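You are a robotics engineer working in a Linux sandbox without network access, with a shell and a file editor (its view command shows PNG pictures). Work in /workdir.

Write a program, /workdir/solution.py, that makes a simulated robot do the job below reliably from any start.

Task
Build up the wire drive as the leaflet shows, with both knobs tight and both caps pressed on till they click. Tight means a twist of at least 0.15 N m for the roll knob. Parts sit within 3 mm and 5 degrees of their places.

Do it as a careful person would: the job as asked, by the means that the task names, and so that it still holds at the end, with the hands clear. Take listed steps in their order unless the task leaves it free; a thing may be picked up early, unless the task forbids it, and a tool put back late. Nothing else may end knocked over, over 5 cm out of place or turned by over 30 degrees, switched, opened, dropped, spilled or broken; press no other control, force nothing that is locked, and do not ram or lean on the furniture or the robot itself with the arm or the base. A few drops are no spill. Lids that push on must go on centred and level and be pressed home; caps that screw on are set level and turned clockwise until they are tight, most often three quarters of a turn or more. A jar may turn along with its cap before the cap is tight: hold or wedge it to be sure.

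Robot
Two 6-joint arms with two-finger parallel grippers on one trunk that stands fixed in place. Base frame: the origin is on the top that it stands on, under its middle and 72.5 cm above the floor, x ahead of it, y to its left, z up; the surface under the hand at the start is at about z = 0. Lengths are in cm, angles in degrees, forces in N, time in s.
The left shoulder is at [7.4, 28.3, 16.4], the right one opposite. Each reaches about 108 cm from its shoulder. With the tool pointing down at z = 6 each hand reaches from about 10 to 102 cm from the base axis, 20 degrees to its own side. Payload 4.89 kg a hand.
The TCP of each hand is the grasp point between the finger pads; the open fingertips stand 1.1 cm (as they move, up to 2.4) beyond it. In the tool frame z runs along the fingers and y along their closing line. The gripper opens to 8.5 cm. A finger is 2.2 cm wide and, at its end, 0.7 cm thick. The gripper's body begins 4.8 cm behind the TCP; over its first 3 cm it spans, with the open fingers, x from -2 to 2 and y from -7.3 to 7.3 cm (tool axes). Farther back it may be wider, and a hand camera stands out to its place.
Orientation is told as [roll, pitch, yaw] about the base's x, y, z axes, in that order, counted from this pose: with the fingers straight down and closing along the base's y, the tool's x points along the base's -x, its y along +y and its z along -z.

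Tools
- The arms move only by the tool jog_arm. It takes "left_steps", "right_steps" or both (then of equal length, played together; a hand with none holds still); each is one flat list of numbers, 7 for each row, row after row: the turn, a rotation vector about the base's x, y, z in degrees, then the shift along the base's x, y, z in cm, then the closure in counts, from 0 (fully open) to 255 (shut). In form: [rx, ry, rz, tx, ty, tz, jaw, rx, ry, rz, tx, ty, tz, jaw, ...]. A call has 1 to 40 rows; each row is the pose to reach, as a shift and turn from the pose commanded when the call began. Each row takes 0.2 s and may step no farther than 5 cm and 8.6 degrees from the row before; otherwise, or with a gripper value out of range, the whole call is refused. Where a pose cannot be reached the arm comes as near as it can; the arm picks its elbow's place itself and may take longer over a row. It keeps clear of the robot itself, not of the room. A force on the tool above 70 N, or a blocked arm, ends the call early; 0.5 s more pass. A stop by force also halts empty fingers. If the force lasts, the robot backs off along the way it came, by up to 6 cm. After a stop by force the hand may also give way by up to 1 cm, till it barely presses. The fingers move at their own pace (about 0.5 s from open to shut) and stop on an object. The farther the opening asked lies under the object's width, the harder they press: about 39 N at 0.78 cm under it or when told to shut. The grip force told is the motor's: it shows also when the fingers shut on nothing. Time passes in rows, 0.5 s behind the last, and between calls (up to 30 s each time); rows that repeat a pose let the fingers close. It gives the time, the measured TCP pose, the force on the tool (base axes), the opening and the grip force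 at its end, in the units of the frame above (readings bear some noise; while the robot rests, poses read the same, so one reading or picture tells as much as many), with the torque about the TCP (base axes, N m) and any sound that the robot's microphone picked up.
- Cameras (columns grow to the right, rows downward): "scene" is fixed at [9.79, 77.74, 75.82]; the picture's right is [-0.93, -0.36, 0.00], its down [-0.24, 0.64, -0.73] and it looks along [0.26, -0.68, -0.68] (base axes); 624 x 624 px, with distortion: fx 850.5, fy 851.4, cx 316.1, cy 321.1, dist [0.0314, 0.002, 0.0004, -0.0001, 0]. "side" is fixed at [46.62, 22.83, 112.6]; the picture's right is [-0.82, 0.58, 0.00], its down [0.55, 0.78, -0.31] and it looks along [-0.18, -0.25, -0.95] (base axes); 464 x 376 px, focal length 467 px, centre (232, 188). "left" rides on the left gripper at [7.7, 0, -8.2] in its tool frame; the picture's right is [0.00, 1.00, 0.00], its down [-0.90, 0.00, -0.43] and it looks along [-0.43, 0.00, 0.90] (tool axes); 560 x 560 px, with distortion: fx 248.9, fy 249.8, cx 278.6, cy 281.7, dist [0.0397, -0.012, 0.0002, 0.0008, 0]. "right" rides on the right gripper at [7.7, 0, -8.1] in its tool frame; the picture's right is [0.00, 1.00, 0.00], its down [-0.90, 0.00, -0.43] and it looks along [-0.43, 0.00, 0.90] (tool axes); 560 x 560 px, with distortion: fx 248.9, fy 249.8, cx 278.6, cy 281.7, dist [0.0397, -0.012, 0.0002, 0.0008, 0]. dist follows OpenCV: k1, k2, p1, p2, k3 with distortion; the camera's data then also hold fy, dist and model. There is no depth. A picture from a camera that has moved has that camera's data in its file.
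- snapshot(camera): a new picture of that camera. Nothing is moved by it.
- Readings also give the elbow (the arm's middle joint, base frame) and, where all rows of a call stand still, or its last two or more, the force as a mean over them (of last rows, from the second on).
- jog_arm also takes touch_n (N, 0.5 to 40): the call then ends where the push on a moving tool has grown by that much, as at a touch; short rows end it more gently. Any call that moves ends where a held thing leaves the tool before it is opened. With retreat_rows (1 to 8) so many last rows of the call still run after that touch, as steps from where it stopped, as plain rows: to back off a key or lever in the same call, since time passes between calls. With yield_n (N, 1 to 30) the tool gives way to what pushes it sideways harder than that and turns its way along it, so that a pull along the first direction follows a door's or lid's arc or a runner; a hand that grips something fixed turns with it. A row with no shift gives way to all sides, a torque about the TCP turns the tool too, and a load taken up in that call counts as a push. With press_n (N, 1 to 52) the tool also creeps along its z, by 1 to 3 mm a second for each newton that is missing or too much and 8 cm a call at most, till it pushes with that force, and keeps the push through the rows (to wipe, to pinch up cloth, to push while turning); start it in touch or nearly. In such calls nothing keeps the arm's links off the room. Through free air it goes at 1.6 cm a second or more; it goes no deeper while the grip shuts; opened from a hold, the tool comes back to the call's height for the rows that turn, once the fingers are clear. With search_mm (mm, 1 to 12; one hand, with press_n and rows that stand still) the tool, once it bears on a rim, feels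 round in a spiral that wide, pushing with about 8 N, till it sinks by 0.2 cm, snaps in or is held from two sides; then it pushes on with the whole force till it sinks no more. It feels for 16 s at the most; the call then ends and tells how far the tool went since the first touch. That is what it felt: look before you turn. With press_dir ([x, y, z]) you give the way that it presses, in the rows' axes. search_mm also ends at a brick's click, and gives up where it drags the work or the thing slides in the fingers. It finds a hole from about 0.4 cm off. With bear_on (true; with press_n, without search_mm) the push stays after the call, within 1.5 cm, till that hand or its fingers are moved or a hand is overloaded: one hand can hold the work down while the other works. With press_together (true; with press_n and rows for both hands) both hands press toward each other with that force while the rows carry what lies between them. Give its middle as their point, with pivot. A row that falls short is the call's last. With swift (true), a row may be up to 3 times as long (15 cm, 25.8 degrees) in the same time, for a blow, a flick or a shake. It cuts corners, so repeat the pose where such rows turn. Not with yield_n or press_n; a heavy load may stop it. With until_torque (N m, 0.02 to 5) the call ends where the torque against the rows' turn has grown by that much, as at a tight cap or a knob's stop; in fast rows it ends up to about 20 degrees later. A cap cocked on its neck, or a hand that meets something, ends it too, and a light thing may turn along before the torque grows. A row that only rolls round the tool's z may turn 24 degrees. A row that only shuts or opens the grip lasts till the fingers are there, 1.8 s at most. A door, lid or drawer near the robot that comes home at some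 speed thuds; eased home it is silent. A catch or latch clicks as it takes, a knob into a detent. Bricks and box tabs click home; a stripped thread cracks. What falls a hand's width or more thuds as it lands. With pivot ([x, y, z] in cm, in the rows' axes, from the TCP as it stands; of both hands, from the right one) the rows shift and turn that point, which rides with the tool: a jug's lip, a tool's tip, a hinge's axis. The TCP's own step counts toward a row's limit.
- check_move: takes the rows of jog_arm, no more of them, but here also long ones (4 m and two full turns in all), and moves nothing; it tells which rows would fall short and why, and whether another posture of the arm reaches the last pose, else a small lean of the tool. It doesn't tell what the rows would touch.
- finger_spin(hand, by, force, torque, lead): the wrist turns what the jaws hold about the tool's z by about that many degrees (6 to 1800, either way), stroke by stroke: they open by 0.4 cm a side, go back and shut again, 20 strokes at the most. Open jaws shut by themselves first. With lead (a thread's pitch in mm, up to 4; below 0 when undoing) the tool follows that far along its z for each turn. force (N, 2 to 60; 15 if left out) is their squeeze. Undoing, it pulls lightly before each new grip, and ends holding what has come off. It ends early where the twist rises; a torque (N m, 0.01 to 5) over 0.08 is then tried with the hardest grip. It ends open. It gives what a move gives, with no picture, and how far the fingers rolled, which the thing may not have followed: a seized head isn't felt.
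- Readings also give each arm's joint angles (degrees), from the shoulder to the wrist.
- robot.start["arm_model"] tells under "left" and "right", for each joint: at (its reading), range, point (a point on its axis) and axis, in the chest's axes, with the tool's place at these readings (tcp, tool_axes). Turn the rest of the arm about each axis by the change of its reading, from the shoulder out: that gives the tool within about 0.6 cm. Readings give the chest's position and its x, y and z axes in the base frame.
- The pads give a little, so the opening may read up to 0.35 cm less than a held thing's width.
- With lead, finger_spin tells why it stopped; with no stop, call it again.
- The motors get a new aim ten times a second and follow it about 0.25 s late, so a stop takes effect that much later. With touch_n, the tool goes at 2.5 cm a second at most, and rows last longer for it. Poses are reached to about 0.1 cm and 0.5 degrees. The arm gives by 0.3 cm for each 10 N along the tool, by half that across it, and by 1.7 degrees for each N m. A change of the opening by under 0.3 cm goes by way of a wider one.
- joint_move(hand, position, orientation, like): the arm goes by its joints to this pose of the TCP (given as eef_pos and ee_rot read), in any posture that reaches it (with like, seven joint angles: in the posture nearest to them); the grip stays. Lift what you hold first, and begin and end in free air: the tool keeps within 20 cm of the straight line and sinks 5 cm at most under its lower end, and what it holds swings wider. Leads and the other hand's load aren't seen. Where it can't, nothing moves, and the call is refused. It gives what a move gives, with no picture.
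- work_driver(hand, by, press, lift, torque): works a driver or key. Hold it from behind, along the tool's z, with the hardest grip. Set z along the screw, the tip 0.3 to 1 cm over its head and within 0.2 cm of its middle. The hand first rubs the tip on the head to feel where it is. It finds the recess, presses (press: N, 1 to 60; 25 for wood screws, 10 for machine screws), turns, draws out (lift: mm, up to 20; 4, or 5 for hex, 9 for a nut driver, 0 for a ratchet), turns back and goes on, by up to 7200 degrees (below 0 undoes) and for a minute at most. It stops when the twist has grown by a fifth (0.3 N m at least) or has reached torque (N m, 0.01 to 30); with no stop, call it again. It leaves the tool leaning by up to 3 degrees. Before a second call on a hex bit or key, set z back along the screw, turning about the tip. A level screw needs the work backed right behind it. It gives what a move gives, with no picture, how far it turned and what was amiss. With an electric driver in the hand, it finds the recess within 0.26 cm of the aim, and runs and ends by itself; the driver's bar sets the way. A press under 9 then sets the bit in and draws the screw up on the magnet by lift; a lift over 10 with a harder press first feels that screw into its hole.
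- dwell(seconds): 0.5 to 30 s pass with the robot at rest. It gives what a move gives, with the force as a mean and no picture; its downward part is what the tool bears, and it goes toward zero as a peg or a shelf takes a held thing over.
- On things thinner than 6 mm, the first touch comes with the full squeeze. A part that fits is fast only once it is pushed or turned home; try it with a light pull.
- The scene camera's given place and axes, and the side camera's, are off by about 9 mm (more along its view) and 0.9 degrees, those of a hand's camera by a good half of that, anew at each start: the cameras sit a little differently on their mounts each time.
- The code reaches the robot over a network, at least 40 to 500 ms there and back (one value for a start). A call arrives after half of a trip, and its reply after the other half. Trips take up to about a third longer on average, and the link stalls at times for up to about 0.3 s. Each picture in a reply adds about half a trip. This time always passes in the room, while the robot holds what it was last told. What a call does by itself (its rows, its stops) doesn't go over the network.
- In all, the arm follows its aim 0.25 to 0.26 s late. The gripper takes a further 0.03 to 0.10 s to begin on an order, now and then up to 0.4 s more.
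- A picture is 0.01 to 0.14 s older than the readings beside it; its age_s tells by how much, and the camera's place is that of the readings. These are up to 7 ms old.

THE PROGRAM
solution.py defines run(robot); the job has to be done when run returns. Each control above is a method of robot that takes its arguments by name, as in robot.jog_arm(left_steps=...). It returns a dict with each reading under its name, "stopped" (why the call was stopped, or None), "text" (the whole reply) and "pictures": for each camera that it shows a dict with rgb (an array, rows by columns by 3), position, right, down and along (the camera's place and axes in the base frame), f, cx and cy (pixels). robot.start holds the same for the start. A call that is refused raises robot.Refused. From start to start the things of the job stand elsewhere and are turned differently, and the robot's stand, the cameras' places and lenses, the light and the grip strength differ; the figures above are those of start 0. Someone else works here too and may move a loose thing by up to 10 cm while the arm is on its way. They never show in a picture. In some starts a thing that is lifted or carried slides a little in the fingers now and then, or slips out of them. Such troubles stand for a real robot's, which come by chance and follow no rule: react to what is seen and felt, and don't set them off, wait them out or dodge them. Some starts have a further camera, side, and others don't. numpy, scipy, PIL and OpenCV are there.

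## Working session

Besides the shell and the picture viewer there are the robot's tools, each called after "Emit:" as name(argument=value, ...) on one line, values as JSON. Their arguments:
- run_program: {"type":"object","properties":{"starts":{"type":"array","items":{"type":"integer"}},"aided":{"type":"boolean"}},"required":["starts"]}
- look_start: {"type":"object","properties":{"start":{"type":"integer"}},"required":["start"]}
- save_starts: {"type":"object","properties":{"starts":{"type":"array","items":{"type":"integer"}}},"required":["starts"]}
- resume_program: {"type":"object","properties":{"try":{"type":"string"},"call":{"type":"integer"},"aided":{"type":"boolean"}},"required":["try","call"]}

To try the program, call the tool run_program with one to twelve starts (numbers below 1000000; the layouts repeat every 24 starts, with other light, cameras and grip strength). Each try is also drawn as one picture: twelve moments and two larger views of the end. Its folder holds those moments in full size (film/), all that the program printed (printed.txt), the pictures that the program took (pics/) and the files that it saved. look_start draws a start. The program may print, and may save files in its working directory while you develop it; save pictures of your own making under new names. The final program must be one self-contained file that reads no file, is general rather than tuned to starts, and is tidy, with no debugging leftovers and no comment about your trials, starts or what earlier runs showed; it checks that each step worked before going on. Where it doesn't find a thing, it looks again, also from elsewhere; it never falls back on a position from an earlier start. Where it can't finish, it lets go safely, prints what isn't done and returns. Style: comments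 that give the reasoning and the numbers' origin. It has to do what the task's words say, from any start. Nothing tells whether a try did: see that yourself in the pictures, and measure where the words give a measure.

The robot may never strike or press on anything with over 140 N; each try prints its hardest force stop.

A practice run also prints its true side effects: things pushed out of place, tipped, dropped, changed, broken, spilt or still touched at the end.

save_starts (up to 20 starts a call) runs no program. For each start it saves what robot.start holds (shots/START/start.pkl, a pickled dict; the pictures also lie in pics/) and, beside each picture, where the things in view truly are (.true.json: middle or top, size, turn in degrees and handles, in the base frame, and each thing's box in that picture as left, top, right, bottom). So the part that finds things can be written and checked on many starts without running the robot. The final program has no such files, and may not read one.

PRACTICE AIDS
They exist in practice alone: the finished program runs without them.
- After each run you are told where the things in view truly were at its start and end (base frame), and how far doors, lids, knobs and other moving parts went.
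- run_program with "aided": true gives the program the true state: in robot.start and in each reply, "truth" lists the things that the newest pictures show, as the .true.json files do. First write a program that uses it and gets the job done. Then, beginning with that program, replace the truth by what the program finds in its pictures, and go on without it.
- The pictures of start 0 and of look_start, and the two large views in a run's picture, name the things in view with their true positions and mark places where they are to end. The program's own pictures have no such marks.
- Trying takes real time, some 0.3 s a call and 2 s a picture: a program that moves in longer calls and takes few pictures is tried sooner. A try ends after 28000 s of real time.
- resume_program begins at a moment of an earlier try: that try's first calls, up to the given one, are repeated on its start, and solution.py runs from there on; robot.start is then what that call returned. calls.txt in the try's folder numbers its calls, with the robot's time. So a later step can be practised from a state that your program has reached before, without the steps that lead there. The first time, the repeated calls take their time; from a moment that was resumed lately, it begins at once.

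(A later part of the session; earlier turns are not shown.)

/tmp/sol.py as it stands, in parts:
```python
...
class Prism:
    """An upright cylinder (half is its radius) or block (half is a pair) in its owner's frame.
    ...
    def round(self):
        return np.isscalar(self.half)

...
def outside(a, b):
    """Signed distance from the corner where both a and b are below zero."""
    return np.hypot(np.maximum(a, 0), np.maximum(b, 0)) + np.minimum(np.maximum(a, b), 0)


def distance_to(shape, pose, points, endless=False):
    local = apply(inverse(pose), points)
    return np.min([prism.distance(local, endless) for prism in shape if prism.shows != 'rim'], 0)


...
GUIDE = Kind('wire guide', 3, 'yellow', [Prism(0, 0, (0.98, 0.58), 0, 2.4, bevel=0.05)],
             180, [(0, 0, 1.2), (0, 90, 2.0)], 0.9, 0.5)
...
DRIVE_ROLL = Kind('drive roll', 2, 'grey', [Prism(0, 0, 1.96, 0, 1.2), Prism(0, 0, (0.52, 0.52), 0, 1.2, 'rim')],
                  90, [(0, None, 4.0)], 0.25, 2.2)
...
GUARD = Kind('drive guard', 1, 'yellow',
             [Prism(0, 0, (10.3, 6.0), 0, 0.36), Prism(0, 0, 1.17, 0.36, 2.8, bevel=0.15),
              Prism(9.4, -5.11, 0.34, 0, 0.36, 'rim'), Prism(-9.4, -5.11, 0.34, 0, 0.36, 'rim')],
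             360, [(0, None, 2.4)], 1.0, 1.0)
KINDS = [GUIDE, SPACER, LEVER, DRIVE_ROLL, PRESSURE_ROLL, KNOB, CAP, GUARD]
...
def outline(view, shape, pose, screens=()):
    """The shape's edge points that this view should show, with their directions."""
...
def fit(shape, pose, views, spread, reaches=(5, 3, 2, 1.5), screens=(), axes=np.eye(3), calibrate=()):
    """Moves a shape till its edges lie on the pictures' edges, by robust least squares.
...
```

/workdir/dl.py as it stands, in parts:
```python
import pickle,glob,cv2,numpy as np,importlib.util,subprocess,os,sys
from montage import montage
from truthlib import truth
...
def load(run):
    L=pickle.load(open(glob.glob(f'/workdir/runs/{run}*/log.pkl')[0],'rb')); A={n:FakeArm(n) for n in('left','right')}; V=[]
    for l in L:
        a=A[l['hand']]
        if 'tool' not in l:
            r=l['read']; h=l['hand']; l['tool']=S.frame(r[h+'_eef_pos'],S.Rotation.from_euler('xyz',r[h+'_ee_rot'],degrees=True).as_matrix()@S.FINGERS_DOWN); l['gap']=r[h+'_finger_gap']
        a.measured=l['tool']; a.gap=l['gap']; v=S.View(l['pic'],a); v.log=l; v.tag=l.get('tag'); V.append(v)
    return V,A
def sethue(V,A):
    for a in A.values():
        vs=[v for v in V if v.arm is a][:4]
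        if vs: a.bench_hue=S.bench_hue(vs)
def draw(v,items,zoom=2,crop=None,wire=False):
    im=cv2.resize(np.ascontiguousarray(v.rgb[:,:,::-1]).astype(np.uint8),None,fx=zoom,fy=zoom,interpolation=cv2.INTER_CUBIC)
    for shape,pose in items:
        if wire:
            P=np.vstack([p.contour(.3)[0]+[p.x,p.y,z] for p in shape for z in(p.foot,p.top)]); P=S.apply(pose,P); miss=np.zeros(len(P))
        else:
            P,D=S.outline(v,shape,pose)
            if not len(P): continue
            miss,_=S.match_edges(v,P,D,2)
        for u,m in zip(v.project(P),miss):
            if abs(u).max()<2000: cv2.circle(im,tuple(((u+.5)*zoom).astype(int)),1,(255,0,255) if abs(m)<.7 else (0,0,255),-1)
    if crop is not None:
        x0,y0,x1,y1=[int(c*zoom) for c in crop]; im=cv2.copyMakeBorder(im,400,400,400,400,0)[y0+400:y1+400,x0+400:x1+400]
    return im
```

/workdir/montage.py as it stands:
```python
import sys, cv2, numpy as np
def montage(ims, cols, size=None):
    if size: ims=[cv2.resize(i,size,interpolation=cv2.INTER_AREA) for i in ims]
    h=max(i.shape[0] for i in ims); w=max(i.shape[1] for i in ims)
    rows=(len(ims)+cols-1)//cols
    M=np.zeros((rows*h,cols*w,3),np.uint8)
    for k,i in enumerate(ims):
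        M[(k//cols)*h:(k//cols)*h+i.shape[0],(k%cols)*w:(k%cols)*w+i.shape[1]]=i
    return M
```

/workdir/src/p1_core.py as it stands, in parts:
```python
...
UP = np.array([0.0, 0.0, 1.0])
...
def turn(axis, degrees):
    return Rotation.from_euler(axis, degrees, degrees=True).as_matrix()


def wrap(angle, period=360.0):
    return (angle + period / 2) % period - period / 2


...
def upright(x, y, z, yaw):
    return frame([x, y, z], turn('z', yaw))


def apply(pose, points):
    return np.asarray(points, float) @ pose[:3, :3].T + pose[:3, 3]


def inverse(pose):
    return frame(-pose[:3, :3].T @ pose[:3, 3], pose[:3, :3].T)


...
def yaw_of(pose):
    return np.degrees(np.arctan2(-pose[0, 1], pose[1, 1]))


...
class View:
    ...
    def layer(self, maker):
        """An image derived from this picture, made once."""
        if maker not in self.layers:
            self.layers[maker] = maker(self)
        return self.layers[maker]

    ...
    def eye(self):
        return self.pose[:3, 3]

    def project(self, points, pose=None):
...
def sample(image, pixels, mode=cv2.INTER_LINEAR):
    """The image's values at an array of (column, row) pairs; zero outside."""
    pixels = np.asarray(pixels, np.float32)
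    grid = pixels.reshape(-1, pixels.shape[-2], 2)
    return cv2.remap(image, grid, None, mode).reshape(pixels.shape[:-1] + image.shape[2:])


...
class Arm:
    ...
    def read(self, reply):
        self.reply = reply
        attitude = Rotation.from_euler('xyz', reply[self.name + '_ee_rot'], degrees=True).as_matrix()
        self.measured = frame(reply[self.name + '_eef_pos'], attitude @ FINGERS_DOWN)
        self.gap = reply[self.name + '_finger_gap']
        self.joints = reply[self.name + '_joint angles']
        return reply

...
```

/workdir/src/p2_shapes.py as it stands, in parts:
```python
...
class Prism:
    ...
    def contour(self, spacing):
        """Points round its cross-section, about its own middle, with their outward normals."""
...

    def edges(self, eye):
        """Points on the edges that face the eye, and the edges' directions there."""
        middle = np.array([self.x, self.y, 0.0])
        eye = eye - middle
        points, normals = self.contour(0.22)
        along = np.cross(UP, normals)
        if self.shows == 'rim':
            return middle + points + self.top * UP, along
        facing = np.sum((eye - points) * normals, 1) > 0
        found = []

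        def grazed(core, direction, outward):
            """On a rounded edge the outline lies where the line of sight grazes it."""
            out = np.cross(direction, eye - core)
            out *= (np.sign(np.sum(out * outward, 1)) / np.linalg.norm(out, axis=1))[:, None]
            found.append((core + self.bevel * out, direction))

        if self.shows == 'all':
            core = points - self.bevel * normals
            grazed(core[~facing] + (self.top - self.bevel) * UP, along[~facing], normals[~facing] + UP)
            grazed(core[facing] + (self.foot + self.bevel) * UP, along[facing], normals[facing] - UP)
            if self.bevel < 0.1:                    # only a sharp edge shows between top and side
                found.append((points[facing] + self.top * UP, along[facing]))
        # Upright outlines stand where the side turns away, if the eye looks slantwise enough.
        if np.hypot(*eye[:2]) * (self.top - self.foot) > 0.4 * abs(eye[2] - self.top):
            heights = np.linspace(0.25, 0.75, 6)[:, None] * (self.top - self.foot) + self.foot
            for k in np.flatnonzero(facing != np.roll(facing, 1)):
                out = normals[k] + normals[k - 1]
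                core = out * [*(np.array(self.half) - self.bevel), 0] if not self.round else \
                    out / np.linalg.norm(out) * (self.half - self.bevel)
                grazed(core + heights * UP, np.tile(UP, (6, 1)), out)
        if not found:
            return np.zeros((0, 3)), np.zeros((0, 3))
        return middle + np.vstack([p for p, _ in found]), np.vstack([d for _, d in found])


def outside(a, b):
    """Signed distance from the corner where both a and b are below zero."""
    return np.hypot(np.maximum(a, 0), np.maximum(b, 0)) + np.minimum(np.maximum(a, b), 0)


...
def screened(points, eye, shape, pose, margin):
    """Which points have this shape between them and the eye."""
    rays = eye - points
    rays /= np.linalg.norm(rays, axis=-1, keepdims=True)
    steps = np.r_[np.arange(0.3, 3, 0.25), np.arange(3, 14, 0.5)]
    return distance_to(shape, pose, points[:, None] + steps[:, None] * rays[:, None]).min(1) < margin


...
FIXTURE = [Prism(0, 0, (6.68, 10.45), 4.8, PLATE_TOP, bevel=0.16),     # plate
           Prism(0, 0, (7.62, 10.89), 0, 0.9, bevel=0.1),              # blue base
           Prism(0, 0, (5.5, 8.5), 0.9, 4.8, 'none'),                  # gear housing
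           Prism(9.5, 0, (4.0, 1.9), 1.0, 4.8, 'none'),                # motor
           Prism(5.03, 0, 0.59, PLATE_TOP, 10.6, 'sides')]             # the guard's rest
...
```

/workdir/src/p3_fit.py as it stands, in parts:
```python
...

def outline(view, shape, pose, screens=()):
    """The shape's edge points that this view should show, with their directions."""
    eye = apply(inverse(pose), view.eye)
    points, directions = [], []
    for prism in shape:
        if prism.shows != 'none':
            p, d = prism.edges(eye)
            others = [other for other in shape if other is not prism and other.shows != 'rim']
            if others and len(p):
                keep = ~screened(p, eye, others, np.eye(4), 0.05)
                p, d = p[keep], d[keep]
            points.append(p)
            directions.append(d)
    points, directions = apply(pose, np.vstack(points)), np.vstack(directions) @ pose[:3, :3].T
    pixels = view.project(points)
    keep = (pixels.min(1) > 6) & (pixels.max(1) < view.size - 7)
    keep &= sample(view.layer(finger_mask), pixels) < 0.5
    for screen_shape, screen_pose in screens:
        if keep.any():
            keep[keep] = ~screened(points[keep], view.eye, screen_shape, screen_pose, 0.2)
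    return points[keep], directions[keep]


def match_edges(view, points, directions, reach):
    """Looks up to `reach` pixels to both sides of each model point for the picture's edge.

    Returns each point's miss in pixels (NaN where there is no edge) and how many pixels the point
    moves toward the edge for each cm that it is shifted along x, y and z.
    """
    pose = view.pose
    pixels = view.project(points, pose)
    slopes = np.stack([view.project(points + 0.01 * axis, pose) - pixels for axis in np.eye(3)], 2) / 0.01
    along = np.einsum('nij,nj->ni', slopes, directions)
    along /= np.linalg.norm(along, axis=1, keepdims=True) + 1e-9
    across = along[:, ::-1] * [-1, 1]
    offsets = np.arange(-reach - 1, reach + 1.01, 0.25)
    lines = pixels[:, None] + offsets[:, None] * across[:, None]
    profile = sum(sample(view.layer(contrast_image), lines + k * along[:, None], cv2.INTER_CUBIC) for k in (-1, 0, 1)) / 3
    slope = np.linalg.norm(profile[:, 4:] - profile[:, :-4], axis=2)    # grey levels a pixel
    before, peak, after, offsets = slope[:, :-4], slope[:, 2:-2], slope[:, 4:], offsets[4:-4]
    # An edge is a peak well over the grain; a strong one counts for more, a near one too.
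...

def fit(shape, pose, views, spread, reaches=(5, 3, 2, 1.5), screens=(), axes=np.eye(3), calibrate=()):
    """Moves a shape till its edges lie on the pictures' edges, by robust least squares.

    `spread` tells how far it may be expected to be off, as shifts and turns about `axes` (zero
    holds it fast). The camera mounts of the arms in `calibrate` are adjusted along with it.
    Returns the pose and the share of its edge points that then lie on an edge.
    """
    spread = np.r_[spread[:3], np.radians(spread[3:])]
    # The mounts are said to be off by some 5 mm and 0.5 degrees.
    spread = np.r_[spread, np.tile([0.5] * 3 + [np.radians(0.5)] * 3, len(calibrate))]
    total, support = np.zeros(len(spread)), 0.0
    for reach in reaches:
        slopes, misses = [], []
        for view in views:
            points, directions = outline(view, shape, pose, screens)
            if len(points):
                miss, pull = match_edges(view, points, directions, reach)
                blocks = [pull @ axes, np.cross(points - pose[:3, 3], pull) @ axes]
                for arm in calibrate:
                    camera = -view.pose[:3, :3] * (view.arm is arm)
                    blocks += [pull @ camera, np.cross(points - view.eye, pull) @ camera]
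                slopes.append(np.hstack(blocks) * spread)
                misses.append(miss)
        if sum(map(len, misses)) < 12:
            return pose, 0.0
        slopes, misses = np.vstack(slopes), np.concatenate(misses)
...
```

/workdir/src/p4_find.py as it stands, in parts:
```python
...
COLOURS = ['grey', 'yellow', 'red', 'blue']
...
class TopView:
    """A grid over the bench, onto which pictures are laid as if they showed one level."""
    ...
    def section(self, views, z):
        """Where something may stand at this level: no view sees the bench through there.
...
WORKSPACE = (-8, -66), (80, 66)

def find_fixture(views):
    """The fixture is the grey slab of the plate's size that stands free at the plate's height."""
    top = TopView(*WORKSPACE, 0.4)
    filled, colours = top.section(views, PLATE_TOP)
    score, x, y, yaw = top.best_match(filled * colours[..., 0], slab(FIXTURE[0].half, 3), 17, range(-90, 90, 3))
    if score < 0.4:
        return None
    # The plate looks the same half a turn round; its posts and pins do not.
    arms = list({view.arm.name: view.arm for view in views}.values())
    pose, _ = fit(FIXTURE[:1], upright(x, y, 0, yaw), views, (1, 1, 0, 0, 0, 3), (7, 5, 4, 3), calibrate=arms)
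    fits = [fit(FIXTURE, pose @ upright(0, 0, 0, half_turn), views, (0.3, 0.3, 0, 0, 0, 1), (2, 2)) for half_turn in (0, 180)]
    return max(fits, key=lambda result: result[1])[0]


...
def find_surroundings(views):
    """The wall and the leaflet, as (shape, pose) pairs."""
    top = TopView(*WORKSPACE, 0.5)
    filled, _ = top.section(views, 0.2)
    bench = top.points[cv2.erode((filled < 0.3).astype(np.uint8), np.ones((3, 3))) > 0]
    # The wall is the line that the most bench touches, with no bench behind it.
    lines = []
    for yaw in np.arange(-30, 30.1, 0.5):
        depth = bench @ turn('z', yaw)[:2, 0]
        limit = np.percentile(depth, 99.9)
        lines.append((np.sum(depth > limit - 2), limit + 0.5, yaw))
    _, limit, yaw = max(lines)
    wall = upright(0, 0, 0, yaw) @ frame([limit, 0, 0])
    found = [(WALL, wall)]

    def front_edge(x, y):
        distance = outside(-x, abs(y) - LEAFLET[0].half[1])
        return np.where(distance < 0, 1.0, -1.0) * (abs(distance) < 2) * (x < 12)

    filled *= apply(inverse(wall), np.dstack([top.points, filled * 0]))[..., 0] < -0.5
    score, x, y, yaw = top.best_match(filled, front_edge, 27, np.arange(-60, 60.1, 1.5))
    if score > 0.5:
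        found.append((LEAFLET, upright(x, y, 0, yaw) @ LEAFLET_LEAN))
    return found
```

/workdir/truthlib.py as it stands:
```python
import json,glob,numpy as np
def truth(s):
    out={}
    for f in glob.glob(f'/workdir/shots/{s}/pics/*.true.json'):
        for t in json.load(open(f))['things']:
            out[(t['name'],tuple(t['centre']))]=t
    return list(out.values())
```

```bash
cd /workdir && cat >> src/p4_find.py <<'EOF'


@dataclass(eq=False)
class Part:
    kind: Kind
    pose: np.ndarray
    support: float = 1.0    # the share of its edges that the pictures bore out

    @property
    def body(self):
        return self.kind.shape, self.pose


def hole_contrast(kind, pose, views, screens):
    """How strongly the pictures change across the rims of a part's holes, at just this pose."""
    strengths = []
    for view in views:
        points, directions = outline(view, [prism for prism in kind.shape if prism.shows == 'rim'], pose, screens)
        if len(points):
            across = 0.06 * np.cross(UP, directions)
            inner, outer = [sample(view.layer(contrast_image), view.project(points + way)) for way in (across, -across)]
            strengths.append(np.sqrt(np.linalg.norm(outer - inner, axis=1)))
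    return np.concatenate(strengths).mean() if strengths else 0.0


def locate(kind, pose, views, screens, slack=0.5):
    """Fits a part that stands on the bench within about `slack` of this pose."""
    pixels_per_cm = views[0].focal[0] / min(np.linalg.norm(view.eye - pose[:3, 3]) for view in views)
    reaches = np.geomspace(max(slack * pixels_per_cm, 2.5), 1.5, 4)
    if kind is DRIVE_ROLL:
        # Its rim gives its place; its square hole is then tried at every yaw.
        pose, _ = fit(kind.shape[:1], pose, views, (slack, slack, 0, 0, 0, 0), reaches, screens)
        pose = max((pose @ upright(0, 0, 0, yaw) for yaw in range(-45, 45, 5)),
                   key=lambda trial: hole_contrast(kind, trial, views, screens))
        reaches = (2, 1.5)
    return Part(kind, *fit(kind.shape, pose, views, (slack, slack, 0, 0, 0, 15 * bool(kind.symmetry)), reaches, screens))


def identify(top, blob, views, screens):
    """The standing part that best explains a blob of the bench's section, if any."""
    cells = top.points[blob]
    (x, y), sides, yaw = cv2.minAreaRect(cells.astype(np.float32))
    yaw, length = yaw + 90 * (sides[1] > sides[0]), max(sides)
    # Only views that show bench round the blob tell of its colour; in others something hides it.
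    near = TopView(cells.min(0) - 2, cells.max(0) + 2, top.cell)
    distance = outside(*(abs((near.points - [x, y]) @ turn('z', yaw)[:2, :2]) - [length / 2, min(sides) / 2]).transpose(2, 0, 1))
    clear = []
    for view in views:
        colours, shown = near.colours(view, 0.6)
        share = (shown & (colours.sum(2) < 0.5))[(distance > 0.4) & (distance < 1.2)].mean()
        if share > 0.4 and shown[distance < 0].mean() > 0.6:
            clear.append((share / np.linalg.norm(view.eye - [x, y, 0]), view, colours[distance < 0].mean(0)))
    clear = sorted(clear, key=lambda entry: -entry[0])[:4]
    if not clear:
        return None
    views, amounts = [view for _, view, _ in clear], np.sum([colour for *_, colour in clear], 0)
    shares = dict(zip(COLOURS, amounts / max(amounts.sum(), 1e-6)))
    best = None
    for kind in KINDS:
        # Brass that mirrors a lamp looks white.
        share = shares[kind.colour] + (shares['grey'] * 0.5 if kind is GUIDE else 0)
        if share < 0.3 or not 0.55 < length / (2 * np.max(kind.shape[0].half)) < 1.2 + kind.shape[0].top / 2:
            continue
        turns = (0, 45, 90, 135) if kind is GUIDE else (0, 180) if kind.symmetry == 360 else (0,)
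        trials = [locate(kind, upright(x, y, 0, yaw + extra), views, screens) for extra in turns]
        part = max(trials, key=lambda trial: hole_contrast(kind, trial.pose, views, screens) if kind is GUARD else trial.support)
        if best is None or part.support > best.support:
            best = part
    return best


def find_parts(views, fixed, low=WORKSPACE[0], high=WORKSPACE[1]):
    """The loose parts on the bench; `fixed` lists the (shape, pose) of all that is known already."""
    top = TopView(low, high, 0.2)
    filled, _ = top.section(views, 0.4)
    level = np.dstack([top.points, np.full(filled.shape, 0.4)])
    for shape, pose in fixed:
        filled[distance_to(shape, pose, level) < 0.8] = 0
    # Closing joins a ring whose far side mirrors the bench; opening drops specks.
    mask = cv2.morphologyEx((filled > 0.5).astype(np.uint8), cv2.MORPH_CLOSE, np.ones((4, 4)))
    count, labels = cv2.connectedComponents(cv2.morphologyEx(mask, cv2.MORPH_OPEN, np.ones((2, 2))))
    areas = np.bincount(labels.ravel()) * top.cell ** 2
    parts = [identify(top, labels == k, views, fixed) for k in range(1, count) if 0.8 < areas[k] < 350]
    return [part for part in parts if part]
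EOF
cat >> dl.py <<'EOF'
def tr(V):
    T={}
    for v in V:
        for t in v.log.get('truth') or []: T[tuple(t['centre'])]=t
    return [t for t in T.values() if 'leaf' not in t['name']]
BASES=[([S.Prism(6,42*s,7.6,0,10,'none') for s in(1,-1)],np.eye(4))]
EOF
cat > t2.py <<'EOF'
from dl import *
import time
E=[]
for run in sys.argv[1:] or sorted(os.path.basename(p) for p in glob.glob('runs/010_*')):
    V,A=load(run+'/'); sethue(V,A); SV=V[:8]; t0=time.time()
    F=S.find_fixture(SV); F0=F
    F,s=S.fit(S.FIXTURE,F,V,(1,1,0,0,0,3),(6,4,3,2,1.5,1.5),calibrate=list(A.values()))
    env=S.find_surroundings(SV); t1=time.time()
    P=S.find_parts(V,[(S.FIXTURE,F),(S.TRUNK,np.eye(4))]+BASES+env)
    print(run,len(V),'F',F[:2,3],'%.2f sup %.2f'%(S.yaw_of(F),s),'wall',env[0][1][0,3].round(1),round(S.yaw_of(env[0][1]),1),'leaf',env[1][1][:2,3],round(S.yaw_of(env[1][1])),'t %.0f %.0f'%(t1-t0,time.time()-t1))
    T=tr(V); used=set(); e=[]
    for t in T:
        c=np.array(t['centre'][:2]); p=min(P,key=lambda p:np.linalg.norm(p.pose[:2,3]-c)); d=p.pose[:2,3]-c
        if np.linalg.norm(d)>2: print('  MISS',t['name'],c); continue
        used.add(p); dy=S.wrap(S.yaw_of(p.pose)-t['yaw'],p.kind.symmetry) if p.kind.symmetry else 0
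        if p.kind.name!=t['name'] or np.linalg.norm(d)>.2 or abs(dy)>6 or p.support<.45: print('  BAD',t['name'],c,p.kind.name,d,'%.0f %.2f'%(dy,p.support))
        else: e.append(d)
    print('   err',np.mean(e,0),np.std(e,0),[(p.kind.name,p.pose[:2,3].round().tolist(),round(float(p.support),2)) for p in P if p not in used])
EOF
python t2.py
```

```text
Traceback (most recent call last):
  File "/workdir/t2.py", line 5, in <module>
    V,A=load(run+'/'); sethue(V,A); SV=V[:8]; t0=time.time()
        ~~~~^^^^^^^^^
  File "/workdir/dl.py", line 10, in load
    L=pickle.load(open(glob.glob(f'/workdir/runs/{run}*/log.pkl')[0],'rb')); A={n:FakeArm(n) for n in('left','right')}; V=[]
                       ~~~~~~~~~~~~~~~~~~~~~~~~~~~~~~~~~~~~~~~~~~^^^
IndexError: list index out of range
```

```bash
cd /workdir && sed -i "s#runs/{run}\*/log.pkl')\[0\]#runs/{run}'+('' if '_' in run else '_*')+'/log.pkl')[0]#" dl.py && sed -i "s#load(run+'/')#load(run)#" t2.py && python t2.py
```

```text
010_start1 16 F [30.78  0.  ] -0.01 sup 0.77 wall 68.9 -0.5 leaf [46. 22.] -3 t 3 7
  BAD wire guide [32.8 30.1] wire guide [0.26 0.03] -12 0.56
  BAD wire guide [18.   6.4] wire guide [0.32 0.19] 1 0.40
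  BAD roll spacer [ 6.2 -5.7] roll spacer [0.61 0.27] 0 0.36
  BAD pressure arm [30.4 22.1] pressure arm [0.28 0.58] -7 0.26
  BAD pressure roll [ 8.5 13.8] drive roll [0.11 0.59] 10 0.26
  BAD drive roll [42.3 -3.6] drive roll [0.48 0.07] 9 0.44
  BAD pressure arm [ 32.1 -25. ] pressure arm [0.27 0.61] -0 0.47
  BAD roll knob [ 44.8 -10.7] wire guide [0.31 0.32] 36 0.27
  BAD roll knob [12.7 -4.7] wire guide [0.32 0.06] 13 0.34
   err [0.04 0.03] [0.03 0.04] [('wire guide', [-5.0, 0.0], 0.75), ('axle cap', [67.0, -65.0], 0.25)]
010_start10 16 F [ 30.77 -10.  ] -0.03 sup 0.79 wall 68.5 -0.0 leaf [47.  13.5] -3 t 3 6
  BAD wire guide [33.8 21.3] wire guide [0.05 0.36] 1 0.60
  BAD wire guide [ 23.3 -29.9] wire guide [0.4  0.47] -87 0.41
  BAD wire guide [ 42.8 -16.9] wire guide [0.18 0.4 ] -1 0.51
  BAD roll spacer [17.9 -0.4] wire guide [0.5  0.35] 1 0.36
  BAD drive roll [ 7.4 17.6] roll spacer [0.23 0.85] 0 0.35
  BAD pressure arm [24.8 10.4] pressure arm [0.56 0.35] -0 0.55
  BAD pressure arm [  7.  -14.3] pressure arm [0.56 0.2 ] 1 0.39
  BAD pressure roll [ 51.  -16.9] roll spacer [0.59 0.08] 0 0.27
  BAD roll knob [ 14.1 -18.1] wire guide [0.46 0.46] 21 0.38
  BAD axle cap [14.5 -5.6] axle cap [0.26 0.25] 0 0.39
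  BAD axle cap [ 30.9 -24.4] axle cap [0.26 0.16] 0 0.40
   err [0.02 0.01] [0.05 0.03] []
010_start11 16 F [ 31.23 -15.65] 0.16 sup 0.51 wall 69.5 -0.0 leaf [47.   4.5] -3 t 3 2
  MISS wire guide [27.1  1.6]
  MISS wire guide [37.2 -0.4]
  MISS wire guide [ 31.2 -42.7]
  MISS roll spacer [ 11.6 -19.9]
  MISS drive roll [40.8  9. ]
  MISS pressure arm [33.3  7.6]
  MISS pressure roll [23.6 14.7]
  MISS roll spacer [ 48.9 -22.4]
  BAD drive roll [  8.5 -29.1] wire guide [-0.07 -0.88] 12 0.34
  BAD pressure arm [ 17.4 -31.1] pressure arm [0.35 0.06] 3 0.19
  MISS pressure roll [ 42.5 -24.5]
  BAD drive guard [ 48.6 -41.5] drive guard [ 0.98 -0.08] 0 0.34
  BAD roll knob [23.  20.4] wire guide [0.2  0.64] 38 0.37
  MISS axle cap [ 42.2 -19.6]
  MISS roll knob [ 19.3 -11.8]
  MISS axle cap [ 19.7 -20.3]
   err nan nan []
010_start14 16 F [30.76 -5.02] -0.04 sup 0.77 wall 68.5 -0.0 leaf [48. 12.] -2 t 3 6
  BAD wire guide [  8.7 -27.1] wire guide [-0.57 -0.09] 88 0.41
  BAD wire guide [22.8 14.9] wire guide [0.14 0.28] 1 0.43
  BAD roll spacer [18.8 17.6] roll spacer [0.25 0.49] 0 0.41
  BAD drive roll [3.7 8.8] wire guide [0.15 0.89] -7 0.28
  BAD pressure arm [38.1  9.2] pressure arm [0.51 0.31] -0 0.30
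  BAD pressure roll [30.1 15.2] drive roll [0.08 0.5 ] -39 0.27
  BAD roll spacer [10.5  2.9] roll spacer [0.08 0.14] 0 0.44
  BAD drive roll [ 52.2 -18.7] drive roll [ 0.34 -0.  ] 6 0.44
  BAD pressure arm [ 21.8 -41.3] pressure arm [0.25 0.45] -0 0.42
  BAD roll knob [30.6 32. ] wire guide [0.05 0.35] -41 0.32
  BAD axle cap [17.7  3.1] axle cap [0.29 0.22] 0 0.38
  BAD axle cap [41.7 -0.6] axle cap [0.23 0.39] 0 0.43
   err [0.06 0.01] [0.04 0.04] []
010_start15 16 F [30.77  0.  ] 0.04 sup 0.79 wall 68.5 -0.0 leaf [46.  13.5] 2 t 3 6
  BAD wire guide [8.9 5.3] wire guide [0.27 0.31] -1 0.46
  BAD roll spacer [36.5 15.6] roll spacer [0.38 0.48] 0 0.42
  BAD pressure arm [26.  31.6] pressure arm [0.38 0.52] -0 0.53
  BAD pressure roll [34.8 34.7] wire guide [0.45 0.97] 27 0.38
  BAD roll spacer [40.7 -5.4] roll spacer [0.45 0.38] 0 0.46
  BAD drive roll [22.6 18.8] roll spacer [0.69 0.58] 0 0.32
  BAD pressure arm [ 32.6 -31. ] pressure arm [0.54 0.38] 1 0.32
  BAD roll knob [19.8 12.1] wire guide [0.25 0.38] 5 0.22
  BAD axle cap [42.3 15.1] axle cap [0.43 0.25] 0 0.40
  BAD roll knob [16.8  3.5] wire guide [0.55 0.26] 42 0.35
  BAD axle cap [ 20.4 -26.5] axle cap [0.25 0.22] 0 0.42
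   err [0.06 0.01] [0.04 0.08] [('wire guide', [-5.0, 0.0], 0.77), ('wire guide', [22.0, 19.0], 0.29), ('axle cap', [67.0, -64.0], 0.26)]
010_start16 16 F [ 35.76 -19.98] 0.02 sup 0.78 wall 73.5 -0.0 leaf [52.5 -0.5] -2 t 2 5
  BAD wire guide [ 47.  -24.5] wire guide [0.48 0.18] 88 0.48
  BAD roll spacer [ 17.3 -23. ] pressure roll [0.08 0.25] 0 0.48
  BAD pressure arm [11. -3.] pressure arm [0.49 0.55] -1 0.30
  BAD roll spacer [ 53.7 -33. ] roll spacer [0.38 0.25] 0 0.43
  BAD pressure arm [ 25.3 -32.5] pressure arm [0.15 0.38] -0 0.39
  BAD roll knob [ 15.  -15.2] wire guide [0.2 0.2] -45 0.35
  BAD axle cap [12.2 -9.7] axle cap [0.34 0.32] 0 0.37
  BAD roll knob [ 53.1 -26.7] wire guide [0.62 0.19] 38 0.24
  BAD axle cap [ 22.3 -19.9] axle cap [0.27 0.25] 0 0.41
   err [0.01 0.04] [0.02 0.05] []
010_start21 16 F [ 30.92 -14.84] -0.01 sup 0.68 wall 69.1 -0.5 leaf [47.5  5.5] -2 t 2 6
  BAD wire guide [  9.8 -27.3] wire guide [0.24 0.22] -2 0.66
  BAD wire guide [34.2  5.3] wire guide [0.16 0.21] 0 0.83
  BAD wire guide [ 43.6 -11.1] wire guide [0.35 0.24] -62 0.36
  BAD roll spacer [42.8 -5.2] roll spacer [0.52 0.4 ] 0 0.45
  BAD pressure arm [21.2  1.9] pressure arm [0.5  0.58] -0 0.36
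  BAD pressure roll [42.1  8.7] pressure roll [0.26 0.33] 0 0.50
  BAD roll spacer [14.6 -0.4] roll spacer [0.3  0.24] 0 0.40
  BAD drive roll [ 15.8 -13.3] drive roll [-0.19  0.13] 1 0.58
  BAD pressure arm [ 40.4 -51.4] pressure arm [0.75 0.38] -179 0.60
  BAD pressure roll [ 28.8 -29.6] pressure roll [0.22 0.17] 0 0.48
  BAD drive guard [ 49.5 -34.4] drive guard [0.16 0.18] 0 0.85
  BAD roll knob [42.6  1.9] wire guide [0.56 0.58] 27 0.44
  BAD axle cap [33.1 12.1] axle cap [0.19 0.69] 0 0.47
  BAD roll knob [ 21. -44.] roll knob [0.19 0.16] 0 0.67
  BAD axle cap [ 31.6 -44.3] axle cap [0.16 0.18] 0 0.71
   err [0.14 0.14] [0. 0.] [('wire guide', [-5.0, 0.0], 0.67)]
010_start22 16 F [ 35.96 -14.81] 0.06 sup 0.64 wall 74.0 -0.0 leaf [49.5 13. ] -2 t 2 5
  MISS wire guide [ 27.4 -32.9]
  BAD wire guide [ 43.  -40.7] wire guide [0.17 0.22] 1 0.75
  BAD wire guide [ 19.2 -11.7] wire guide [0.44 0.4 ] 54 0.35
  BAD roll spacer [19.2  1.1] wire guide [0.35 0.42] 82 0.41
  BAD drive roll [27.4 -1.5] wire guide [0.76 0.46] 42 0.27
  BAD pressure arm [29.8  3.5] pressure arm [0.6  0.76] 179 0.29
  BAD pressure roll [ 51.9 -17.5] pressure roll [0.73 0.2 ] 0 0.22
  MISS roll spacer [23.5 -7.9]
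  BAD drive roll [ 16.3 -36.3] drive roll [0.2  0.19] 2 0.72
  BAD pressure arm [ 28.  -40.9] pressure arm [0.53 0.27] -173 0.35
  BAD pressure roll [ 22.1 -28.4] pressure roll [0.25 0.2 ] 0 0.41
  BAD drive guard [ 61.1 -38.5] drive guard [0.28 0.22] 0 0.81
  BAD roll knob [28.6 17. ] roll knob [0.15 0.3 ] 0 0.72
  BAD axle cap [19.1 15.7] axle cap [0.23 0.27] 0 0.58
  BAD roll knob [ 46.7 -52.6] wire guide [ 0.85 -0.19] 17 0.42
  BAD axle cap [ 52.7 -22.7] axle cap [0.45 0.12] 0 0.37
   err nan nan []
010_start3 16 F [ 35.76 -15.  ] 0.01 sup 0.65 wall 73.5 -0.0 leaf [49.5  8. ] 2 t 2 5
  BAD wire guide [18.4  6.6] wire guide [0.05 0.15] -6 0.56
  BAD wire guide [39.5 -1.4] wire guide [0.02 0.14] 17 0.41
  MISS roll spacer [22.1 -1.6]
  BAD drive roll [34.5 12.1] drive roll [0.05 0.11] -20 0.55
  BAD pressure roll [44.2  7. ] roll spacer [0.58 0.14] 0 0.31
  BAD pressure roll [ 55.6 -19.9] pressure roll [0.46 0.1 ] 0 0.36
  BAD roll knob [29.6 21.2] wire guide [0.5 0.1] 52 0.43
   err [0.01 0.01] [0.02 0.03] [('wire guide', [-5.0, 0.0], 0.32)]
010_start5 16 F [35.77 -5.01] -0.01 sup 0.79 wall 73.5 -0.0 leaf [52.5 16. ] -2 t 3 6
  BAD wire guide [ 51.4 -14.8] wire guide [0.55 0.35] 1 0.42
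  BAD wire guide [39.3 10.6] wire guide [0.04 0.05] 10 0.56
  BAD wire guide [ 39.7 -31.6] wire guide [0.28 0.05] -5 0.48
  BAD roll spacer [21.  19.6] wire guide [0.34 0.45] -25 0.41
  BAD drive roll [41.  23.4] drive roll [0.21 0.25] -42 0.40
  BAD pressure arm [20.1 -1.7] pressure arm [0.23 0.27] 0 0.41
  BAD pressure roll [46.3  8.4] pressure roll [0.24 0.2 ] 0 0.28
  BAD roll spacer [ 18.5 -26.2] wire guide [0.23 0.51] -82 0.51
  BAD pressure arm [ 29.6 -21.5] pressure arm [0.2  0.57] 180 0.62
  BAD roll knob [34.3 11.4] wire guide [0.02 0.3 ] 47 0.26
  BAD axle cap [28.1 15.2] axle cap [0.31 0.39] 0 0.24
  BAD axle cap [ 38.7 -19.5] axle cap [0.28 0.21] 0 0.36
   err [-0.02  0.01] [0.01 0.03] []
010_start6 16 F [35.77 -9.99] 0.06 sup 0.74 wall 73.5 -0.0 leaf [52.5 11. ] -2 t 3 6
  BAD wire guide [ 39.5 -30.1] wire guide [0.04 0.11] -10 0.52
  BAD wire guide [29.2 22.2] wire guide [0.1  0.51] -87 0.49
  BAD wire guide [36.8  2.3] wire guide [0.21 0.29] 85 0.36
  BAD roll spacer [17.9 -6.4] pressure roll [0.08 0.17] 0 0.39
  BAD pressure arm [11.3 13.2] pressure arm [0.11 0.63] -0 0.47
  BAD pressure roll [38.3  7.5] roll spacer [0.38 0.51] 0 0.25
  BAD roll spacer [23.3 -6.5] pressure roll [0.07 0.16] 0 0.43
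  BAD pressure arm [ 38.9 -45.4] pressure arm [0.59 0.  ] 180 0.39
  BAD drive guard [ 59.3 -35.2] drive guard [0.45 0.45] 0 0.36
  BAD axle cap [27.8  4.5] axle cap [0.32 0.24] 0 0.23
  BAD roll knob [47.6  3.5] wire guide [0.24 0.15] 70 0.30
  BAD axle cap [ 55.8 -14.1] axle cap [0.6  0.15] 0 0.27
   err [ 0.03 -0.  ] [0.05 0.03] []
010_start9 16 F [30.97  0.21] -0.10 sup 0.59 wall 69.3 -0.5 leaf [47.5 25. ] -3 t 3 5
  BAD wire guide [42.7  9.1] wire guide [0.6  0.53] -88 0.33
  BAD wire guide [38.  22.3] wire guide [0.57 0.48] 23 0.53
  BAD wire guide [ -0.6 -12. ] wire guide [0.02 0.11] -7 0.46
  BAD roll spacer [21.2 24. ] roll spacer [0.34 0.24] 0 0.84
  BAD drive roll [24.8 29.6] drive roll [0.18 0.69] 2 0.34
  BAD pressure arm [13.5 12.6] pressure arm [0.2  0.26] -1 0.63
  BAD pressure roll [32.6 15.2] pressure roll [0.28 0.31] 0 0.25
  MISS roll spacer [ 24.9 -15.9]
  BAD drive roll [10.7  1.7] drive roll [0.23 0.22] -1 0.61
  BAD pressure arm [  4.8 -21.7] pressure arm [0.23 0.42] -0 0.59
  BAD pressure roll [ 17.9 -15.7] pressure roll [0.24 0.25] 0 0.67
  BAD drive guard [ 54.7 -26.6] drive guard [ 0.34 -0.07] -1 0.51
  BAD roll knob [44.  -7.6] roll knob [0.4  0.16] 0 0.33
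  BAD axle cap [17.3 -6.5] axle cap [0.25 0.23] 0 0.63
  BAD roll knob [57.1 -3.6] roll knob [1.06 0.02] 0 0.36
  BAD axle cap [ 36.  -22.8] axle cap [0.16 0.26] 0 0.63
   err nan nan [('axle cap', [67.0, -65.0], 0.32)]
numpy/_core/fromnumeric.py:3860: RuntimeWarning: Mean of empty slice.
  return _methods._mean(a, axis=axis, dtype=dtype,
numpy/_core/_methods.py:144: RuntimeWarning: invalid value encountered in scalar divide
  ret = ret.dtype.type(ret / rcount)
numpy/_core/_methods.py:222: RuntimeWarning: Degrees of freedom <= 0 for slice
  ret = _var(a, axis=axis, dtype=dtype, out=out, ddof=ddof,
numpy/_core/_methods.py:180: RuntimeWarning: invalid value encountered in divide
  arrmean = um.true_divide(arrmean, div, out=arrmean,
numpy/_core/_methods.py:214: RuntimeWarning: invalid value encountered in scalar divide
  ret = ret.dtype.type(ret / rcount)
```

```bash
cd /workdir && python - <<'EOF'
p='src/p2_shapes.py'; s=open(p).read()
a=s.index('    def edges(self, eye):'); b=s.index('def outside(a, b):')
s=s[:a]+'''    def edges(self, eye):
        """Rows of (point, direction, outward) for the edges that this eye sees.

        Outward points away from the body on its outline, and is zero on edges inside the outline.
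        """
        middle = np.array([self.x, self.y, 0.0])
        eye = eye - middle
        points, normals = self.contour(0.22)
        along = np.cross(UP, normals)
        facing = np.sum((eye - points) * normals, 1) > 0
        found = [np.zeros((0, 3, 3))]

        def grazed(core, direction, side):
            """On a rounded edge the outline lies where the line of sight grazes it."""
            out = np.cross(direction, eye - core)
            out *= (np.sign(np.sum(out * side, 1)) / np.linalg.norm(out, axis=1))[:, None]
            found.append(np.stack([middle + core + self.bevel * out, direction, out], 1))

        top_edge = np.stack([middle + points + self.top * UP, along, 0 * along], 1)
        if self.shows == 'rim':
            return top_edge
        if self.shows == 'all':
            core = points - self.bevel * normals
            grazed(core[~facing] + (self.top - self.bevel) * UP, along[~facing], normals[~facing] + UP)
            grazed(core[facing] + (self.foot + self.bevel) * UP, along[facing], normals[facing] - UP)
            if self.bevel < 0.1:        # only a sharp edge shows between top and side
                found.append(top_edge[facing])
        # Upright outlines stand where the side turns away, if the eye looks slantwise enough.
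        if np.hypot(*eye[:2]) * (self.top - self.foot) > 0.4 * abs(eye[2] - self.top):
            heights = np.linspace(0.25, 0.75, 6)[:, None] * (self.top - self.foot) + self.foot
            for k in np.flatnonzero(facing != np.roll(facing, 1)):
                side = normals[k] + normals[k - 1]
                corner = side[:2] / (np.linalg.norm(side) if self.round else 1) * (np.array(self.half) - self.bevel)
                grazed(np.r_[corner, 0] + heights * UP, np.tile(UP, (6, 1)), side)
        return np.concatenate(found)


'''+s[b:]
open(p,'w').write(s)

p='src/p3_fit.py'; s=open(p).read()
a=s.index('def outline('); b=s.index('def fit(')
s=s[:a]+'''def outline(view, shape, pose, screens=()):
    """The shape's edges, as in Prism.edges, that neither the fingers nor the screens hide."""
    eye, found = apply(inverse(pose), view.eye), []
    for prism in shape:
        if prism.shows != 'none':
            edges = prism.edges(eye)
            others = [other for other in shape if other is not prism and other.shows != 'rim']
            found.append(edges[~screened(edges[:, 0], eye, others, np.eye(4), 0.05)] if others and len(edges) else edges)
    edges = np.concatenate(found) @ pose[:3, :3].T
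    edges[:, 0] += pose[:3, 3]
    if len(edges):
        pixels = view.project(edges[:, 0])
        inside = (pixels.min(1) > 6) & (pixels.max(1) < view.size - 7)
        edges = edges[inside & (sample(view.layer(finger_mask), pixels) < 0.5)]
    for screen_shape, screen_pose in screens:
        if len(edges):
            edges = edges[~screened(edges[:, 0], view.eye, screen_shape, screen_pose, 0.2)]
    return edges


def match_edges(view, edges, reach, colours=None):
    """Looks up to `reach` pixels to both sides of each model point for the picture's edge.

    With `colours`, only the place where these give way to others counts: that is rarely mistaken
    but less exact. Returns each point's miss in pixels (NaN where there is no edge) and how many
    pixels the point moves toward the edge for each cm that it is shifted along x, y and z.
    """
    points, directions, outward = edges.transpose(1, 0, 2)
    pose = view.pose
    pixels = view.project(points, pose)
    slopes = np.stack([view.project(points + 0.01 * axis, pose) - pixels for axis in np.eye(3)], 2) / 0.01
    along = np.einsum('nij,nj->ni', slopes, directions)
    along /= np.linalg.norm(along, axis=1, keepdims=True) + 1e-9
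    across = along[:, ::-1] * [-1, 1]
    across[np.einsum('nij,nj,ni->n', slopes, outward, across) < 0] *= -1
    offsets = np.arange(-reach - 1, reach + 1.01, 0.25)
    lines = pixels[:, None] + offsets[:, None] * across[:, None]
    image = view.layer(colour_layers if colours else contrast_image)
    profile = sum(sample(image, lines + k * along[:, None], cv2.INTER_CUBIC) for k in (-1, 0, 1)) / 3
    change = profile[:, :-4] - profile[:, 4:]       # over one pixel
    if colours:
        slope = 20 * change[..., [COLOURS.index(colour) for colour in colours]].sum(2).clip(0)
    else:
        slope = np.linalg.norm(change, axis=2)
    before, peak, after, offsets = slope[:, :-4], slope[:, 2:-2], slope[:, 4:], offsets[4:-4]
    # An edge is a peak well over the pictures' grain; a strong one counts for more, a near one too.
    is_edge = (peak >= slope[:, 1:-3]) & (peak > slope[:, 3:-1]) & (peak > 4)
    merit = is_edge * np.sqrt(peak) * np.exp(-0.7 * (offsets / reach) ** 2)
    best = np.arange(len(points)), merit.argmax(1)
    bend = np.minimum(before[best] - 2 * peak[best] + after[best], -1e-6)
    miss = offsets[best[1]] + 0.5 * np.clip(0.5 * (before[best] - after[best]) / bend, -1, 1)
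    return np.where(is_edge[best], miss, np.nan), np.einsum('nij,ni->nj', slopes, across)


'''+s[b:]
s=s.replace("screens=(), axes=np.eye(3), calibrate=()):","screens=(), colours=None, axes=np.eye(3), calibrate=()):")
s=s.replace('''            points, directions = outline(view, shape, pose, screens)
            if len(points):
                miss, pull = match_edges(view, points, directions, reach)
''','''            edges = outline(view, shape, pose, screens)
            edges = edges[edges[:, 2].any(1)] if colours else edges
            if len(edges):
                points, (miss, pull) = edges[:, 0], match_edges(view, edges, reach, colours)
''')
open(p,'w').write(s)

p='src/p4_find.py'; s=open(p).read()
s=s.replace("(1, 1, 0, 0, 0, 3), (7, 5, 4, 3), calibrate=arms)","(1, 1, 0, 0, 0, 3), (9, 6, 4, 3), colours=['grey'], calibrate=arms)")
s=s.replace('''        points, directions = outline(view, [prism for prism in kind.shape if prism.shows == 'rim'], pose, screens)
        if len(points):
''','''        edges = outline(view, [prism for prism in kind.shape if prism.shows == 'rim'], pose, screens)
        if len(edges):
            points, directions, _ = edges.transpose(1, 0, 2)
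''')
a=s.index("    reaches = np.geomspace"); b=s.index("def identify")
s=s[:a]+'''    spread = (slack, slack, 0, 0, 0, 20 * bool(kind.symmetry))
    reaches = np.geomspace(max(slack * pixels_per_cm, 3), 2.5, 3)
    pose, _ = fit(kind.shape[:1], pose, views, spread, reaches, screens, COLOURS)
    if kind is DRIVE_ROLL:      # its outline gives its place; its square hole is tried at every yaw
        pose, _ = fit(kind.shape[:1], pose, views, spread, (2, 1.5), screens)
        pose = max((pose @ upright(0, 0, 0, yaw) for yaw in range(-45, 45, 5)),
                   key=lambda trial: hole_contrast(kind, trial, views, screens))
    return Part(kind, *fit(kind.shape, pose, views, spread, (2, 1.5, 1.5), screens))


'''+s[b:]
s=s.replace("np.ones((4, 4))","np.ones((3, 3))").replace("cv2.connectedComponents(cv2.morphologyEx(mask, cv2.MORPH_OPEN, np.ones((2, 2))))","cv2.connectedComponents(mask)").replace("    # Closing joins a ring whose far side mirrors the bench; opening drops specks.\n","    # Closing joins a ring whose far side mirrors the bench.\n")
s=s.replace('''def find_fixture(views):''','''def calibrate(pose, views):
    """Fits the fixture's pose and the cameras' mounts together. Returns the pose and its support."""
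    arms = list({view.arm.name: view.arm for view in views}.values())
    spread = (1, 1, 0, 0, 0, 3)
    pose, _ = fit(FIXTURE[:1], pose, views, spread, (16, 10, 6, 4, 3), colours=['grey'], calibrate=arms)
    return fit(FIXTURE, pose, views, spread, (3, 2, 1.5, 1.5), calibrate=arms)


def find_fixture(views):''')
open(p,'w').write(s)
s=open('dl.py').read()
s=s.replace("P,D=S.outline(v,shape,pose)","E=S.outline(v,shape,pose); P=E[:,0]").replace("S.match_edges(v,P,D,2)","S.match_edges(v,E,2)")
s=s.replace("from montage","import warnings; warnings.simplefilter('ignore')\nfrom montage")
open('dl.py','w').write(s)
s=open('t2.py').read()
s=s.replace("F,s=S.fit(S.FIXTURE,F,V,(1,1,0,0,0,3),(6,4,3,2,1.5,1.5),calibrate=list(A.values()))","F,s=S.calibrate(F,V); pickle.dump((F,{k:a.mount for k,a in A.items()}),open(f'runs/{run}/cal.pkl','wb'))")
s=s.replace("abs(dy)>6 or p.support<.45","abs(dy)>12 or p.support<.4")
open('t2.py','w').write(s)
EOF
python t2.py | cut -c1-200 | head -70
```

```text
010_start1 16 F [30.78  0.  ] -0.01 sup 0.77 wall 68.9 -0.5 leaf [46. 22.] -3 t 2 9
  BAD pressure roll [ 8.5 13.8] pressure roll [-0.5  0.5] 0 0.27
   err [ 0.03 -0.  ] [0.04 0.04] [('wire guide', [-5.0, 0.0], 0.74), ('axle cap', [66.0, -65.0], 0.32)]
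010_start10 16 F [ 30.77 -10.  ] -0.03 sup 0.79 wall 68.5 -0.0 leaf [47.  13.5] -3 t 2 10
  BAD drive roll [ 7.4 17.6] drive roll [ 0.07 -0.04] -17 0.68
  BAD pressure roll [14.5  7.2] pressure roll [-0.17  0.26] 0 0.35
  BAD pressure roll [ 51.  -16.9] roll spacer [ 0.52 -0.16] 0 0.23
   err [ 0.02 -0.01] [0.03 0.02] [('wire guide', [-5.0, -0.0], 0.72)]
010_start11 16 F [ 30.77 -15.01] -0.00 sup 0.79 wall 68.5 -0.0 leaf [46.5  4.5] -2 t 3 10
  BAD drive roll [  8.5 -29.1] drive roll [-0.37 -0.34] -17 0.38
  BAD pressure roll [ 42.5 -24.5] pressure roll [ 0.39 -0.02] 0 0.26
   err [ 0.01 -0.02] [0.04 0.04] [('wire guide', [-5.0, 0.0], 0.65)]
010_start14 16 F [30.76 -5.02] -0.04 sup 0.77 wall 68.5 -0.0 leaf [48. 12.] -2 t 3 9
  MISS wire guide [  8.7 -27.1]
  BAD drive roll [3.7 8.8] drive roll [-0.79  0.51] 41 0.29
   err [-0.01 -0.01] [0.05 0.04] [('wire guide', [-5.0, 0.0], 0.63)]
010_start15 16 F [30.77  0.  ] 0.05 sup 0.79 wall 68.5 -0.0 leaf [46.  13.5] 2 t 3 10
   err [ 0.02 -0.02] [0.04 0.04] [('wire guide', [-5.0, -0.0], 0.64), ('wire guide', [21.0, 19.0], 0.27), ('axle cap', [66.0, 65.0], 0.47), ('axle cap', [66.0, -65.0], 0.39)]
010_start16 16 F [ 35.76 -19.98] 0.03 sup 0.79 wall 73.5 -0.0 leaf [52.5 -0.5] -2 t 3 9
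  BAD pressure roll [30.  12.6] wire guide [-0.69 -0.14] -3 0.36
  BAD drive roll [ 28.  -52.5] drive roll [-0.22 -1.03] 1 0.34
  BAD pressure roll [ 24.3 -39.6] roll spacer [-0.24 -0.39] 0 0.27
   err [-0.01  0.01] [0.04 0.04] [('wire guide', [-4.0, 65.0], 0.14)]
010_start21 16 F [ 30.77 -14.99] 0.00 sup 0.78 wall 68.5 -0.0 leaf [47.  5.] 0 t 3 9
   err [ 0.01 -0.01] [0.03 0.04] [('wire guide', [-5.0, 0.0], 0.76)]
010_start22 16 F [ 35.78 -14.98] 0.07 sup 0.78 wall 73.5 0.5 leaf [49.5 12.5] -2 t 2 9
  MISS wire guide [ 27.4 -32.9]
   err [0.01 0.01] [0.03 0.05] [('wire guide', [1.0, -49.0], 0.0)]
010_start3 16 F [ 35.76 -14.99] -0.02 sup 0.80 wall 73.5 -0.0 leaf [49.   8.5] 0 t 3 9
  BAD roll knob [ 35.5 -53. ] wire guide [-0.05 -0.26] 75 0.46
   err [-0.01  0.02] [0.03 0.03] []
010_start5 16 F [35.77 -5.01] -0.01 sup 0.79 wall 73.5 -0.0 leaf [52.5 16. ] -2 t 3 10
   err [-0.01 -0.01] [0.04 0.04] []
010_start6 16 F [35.77 -9.99] 0.06 sup 0.74 wall 73.5 -0.0 leaf [52.5 11. ] -2 t 3 10
  BAD pressure roll [ 32.4 -29. ] roll spacer [-0.18 -0.47] 0 0.25
   err [-0.01 -0.02] [0.04 0.03] []
010_start9 16 F [30.76  0.  ] 0.01 sup 0.78 wall 68.9 -0.5 leaf [47. 25.] -3 t 3 10
   err [-0.01  0.01] [0.04 0.03] [('wire guide', [-5.0, 0.0], 0.83), ('axle cap', [66.0, -65.0], 0.33)]
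```

```bash
cd /workdir && cat >> dl.py <<'EOF'
def loadcal(run):
    V,A=load(run); sethue(V,A); F,M=pickle.load(open(glob.glob(f'runs/{run}*/cal.pkl')[0] if '_' not in run else f'runs/{run}/cal.pkl','rb'))
    for k in A: A[k].mount=M[k]
    return V,A,F
def crop(v,p,r=3.5,size=110,layer=False):
    u=v.project(np.array([p]))[0]; k=r*249/np.linalg.norm(v.eye-p)
    if not(0<u[0]<560 and 0<u[1]<420): return None
    src=v.rgb[:,:,::-1] if not layer else v.layer(S.colour_layers)@np.array([[200,200,200],[0,220,255],[0,0,255],[255,120,0]],np.float32)
    M=np.array([[size/2/k,0,size/2-u[0]*size/2/k],[0,size/2/k,size/2-u[1]*size/2/k]])
    return cv2.warpAffine(np.ascontiguousarray(src),M,(size,size),flags=cv2.INTER_CUBIC).clip(0,255).astype(np.uint8)
EOF
cat > t3.py <<'EOF'
from dl import *
rows=[]
for run,c in eval(sys.argv[1]):
    V,A,F=loadcal('010_start%d'%run); p=np.array([*c,.6])
    top=S.TopView(p[:2]-3.5,p[:2]+3.5,.2); f,_=top.section(V,.4)
    r=[cv2.resize(np.dstack([f*255]*3).astype(np.uint8),(110,110),interpolation=cv2.INTER_NEAREST)]
    for v in sorted(V,key=lambda v:np.linalg.norm(v.eye-p)):
        a=crop(v,p)
        if a is not None and len(r)<13: r+=[a,crop(v,p,layer=True)]
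    rows+=r+[r[0]*0]*(13-len(r))
cv2.imwrite('v/a.png',montage(rows,13))
EOF
python t3.py "[(1,(8.5,13.8)),(10,(51,-16.9)),(11,(8.5,-29.1)),(11,(42.5,-24.5)),(14,(8.7,-27.1)),(14,(3.7,8.8)),(16,(30,12.6)),(16,(28,-52.5)),(22,(27.4,-32.9)),(3,(35.5,-53)),(6,(32.4,-29))]"
```

```text
(no output)
```

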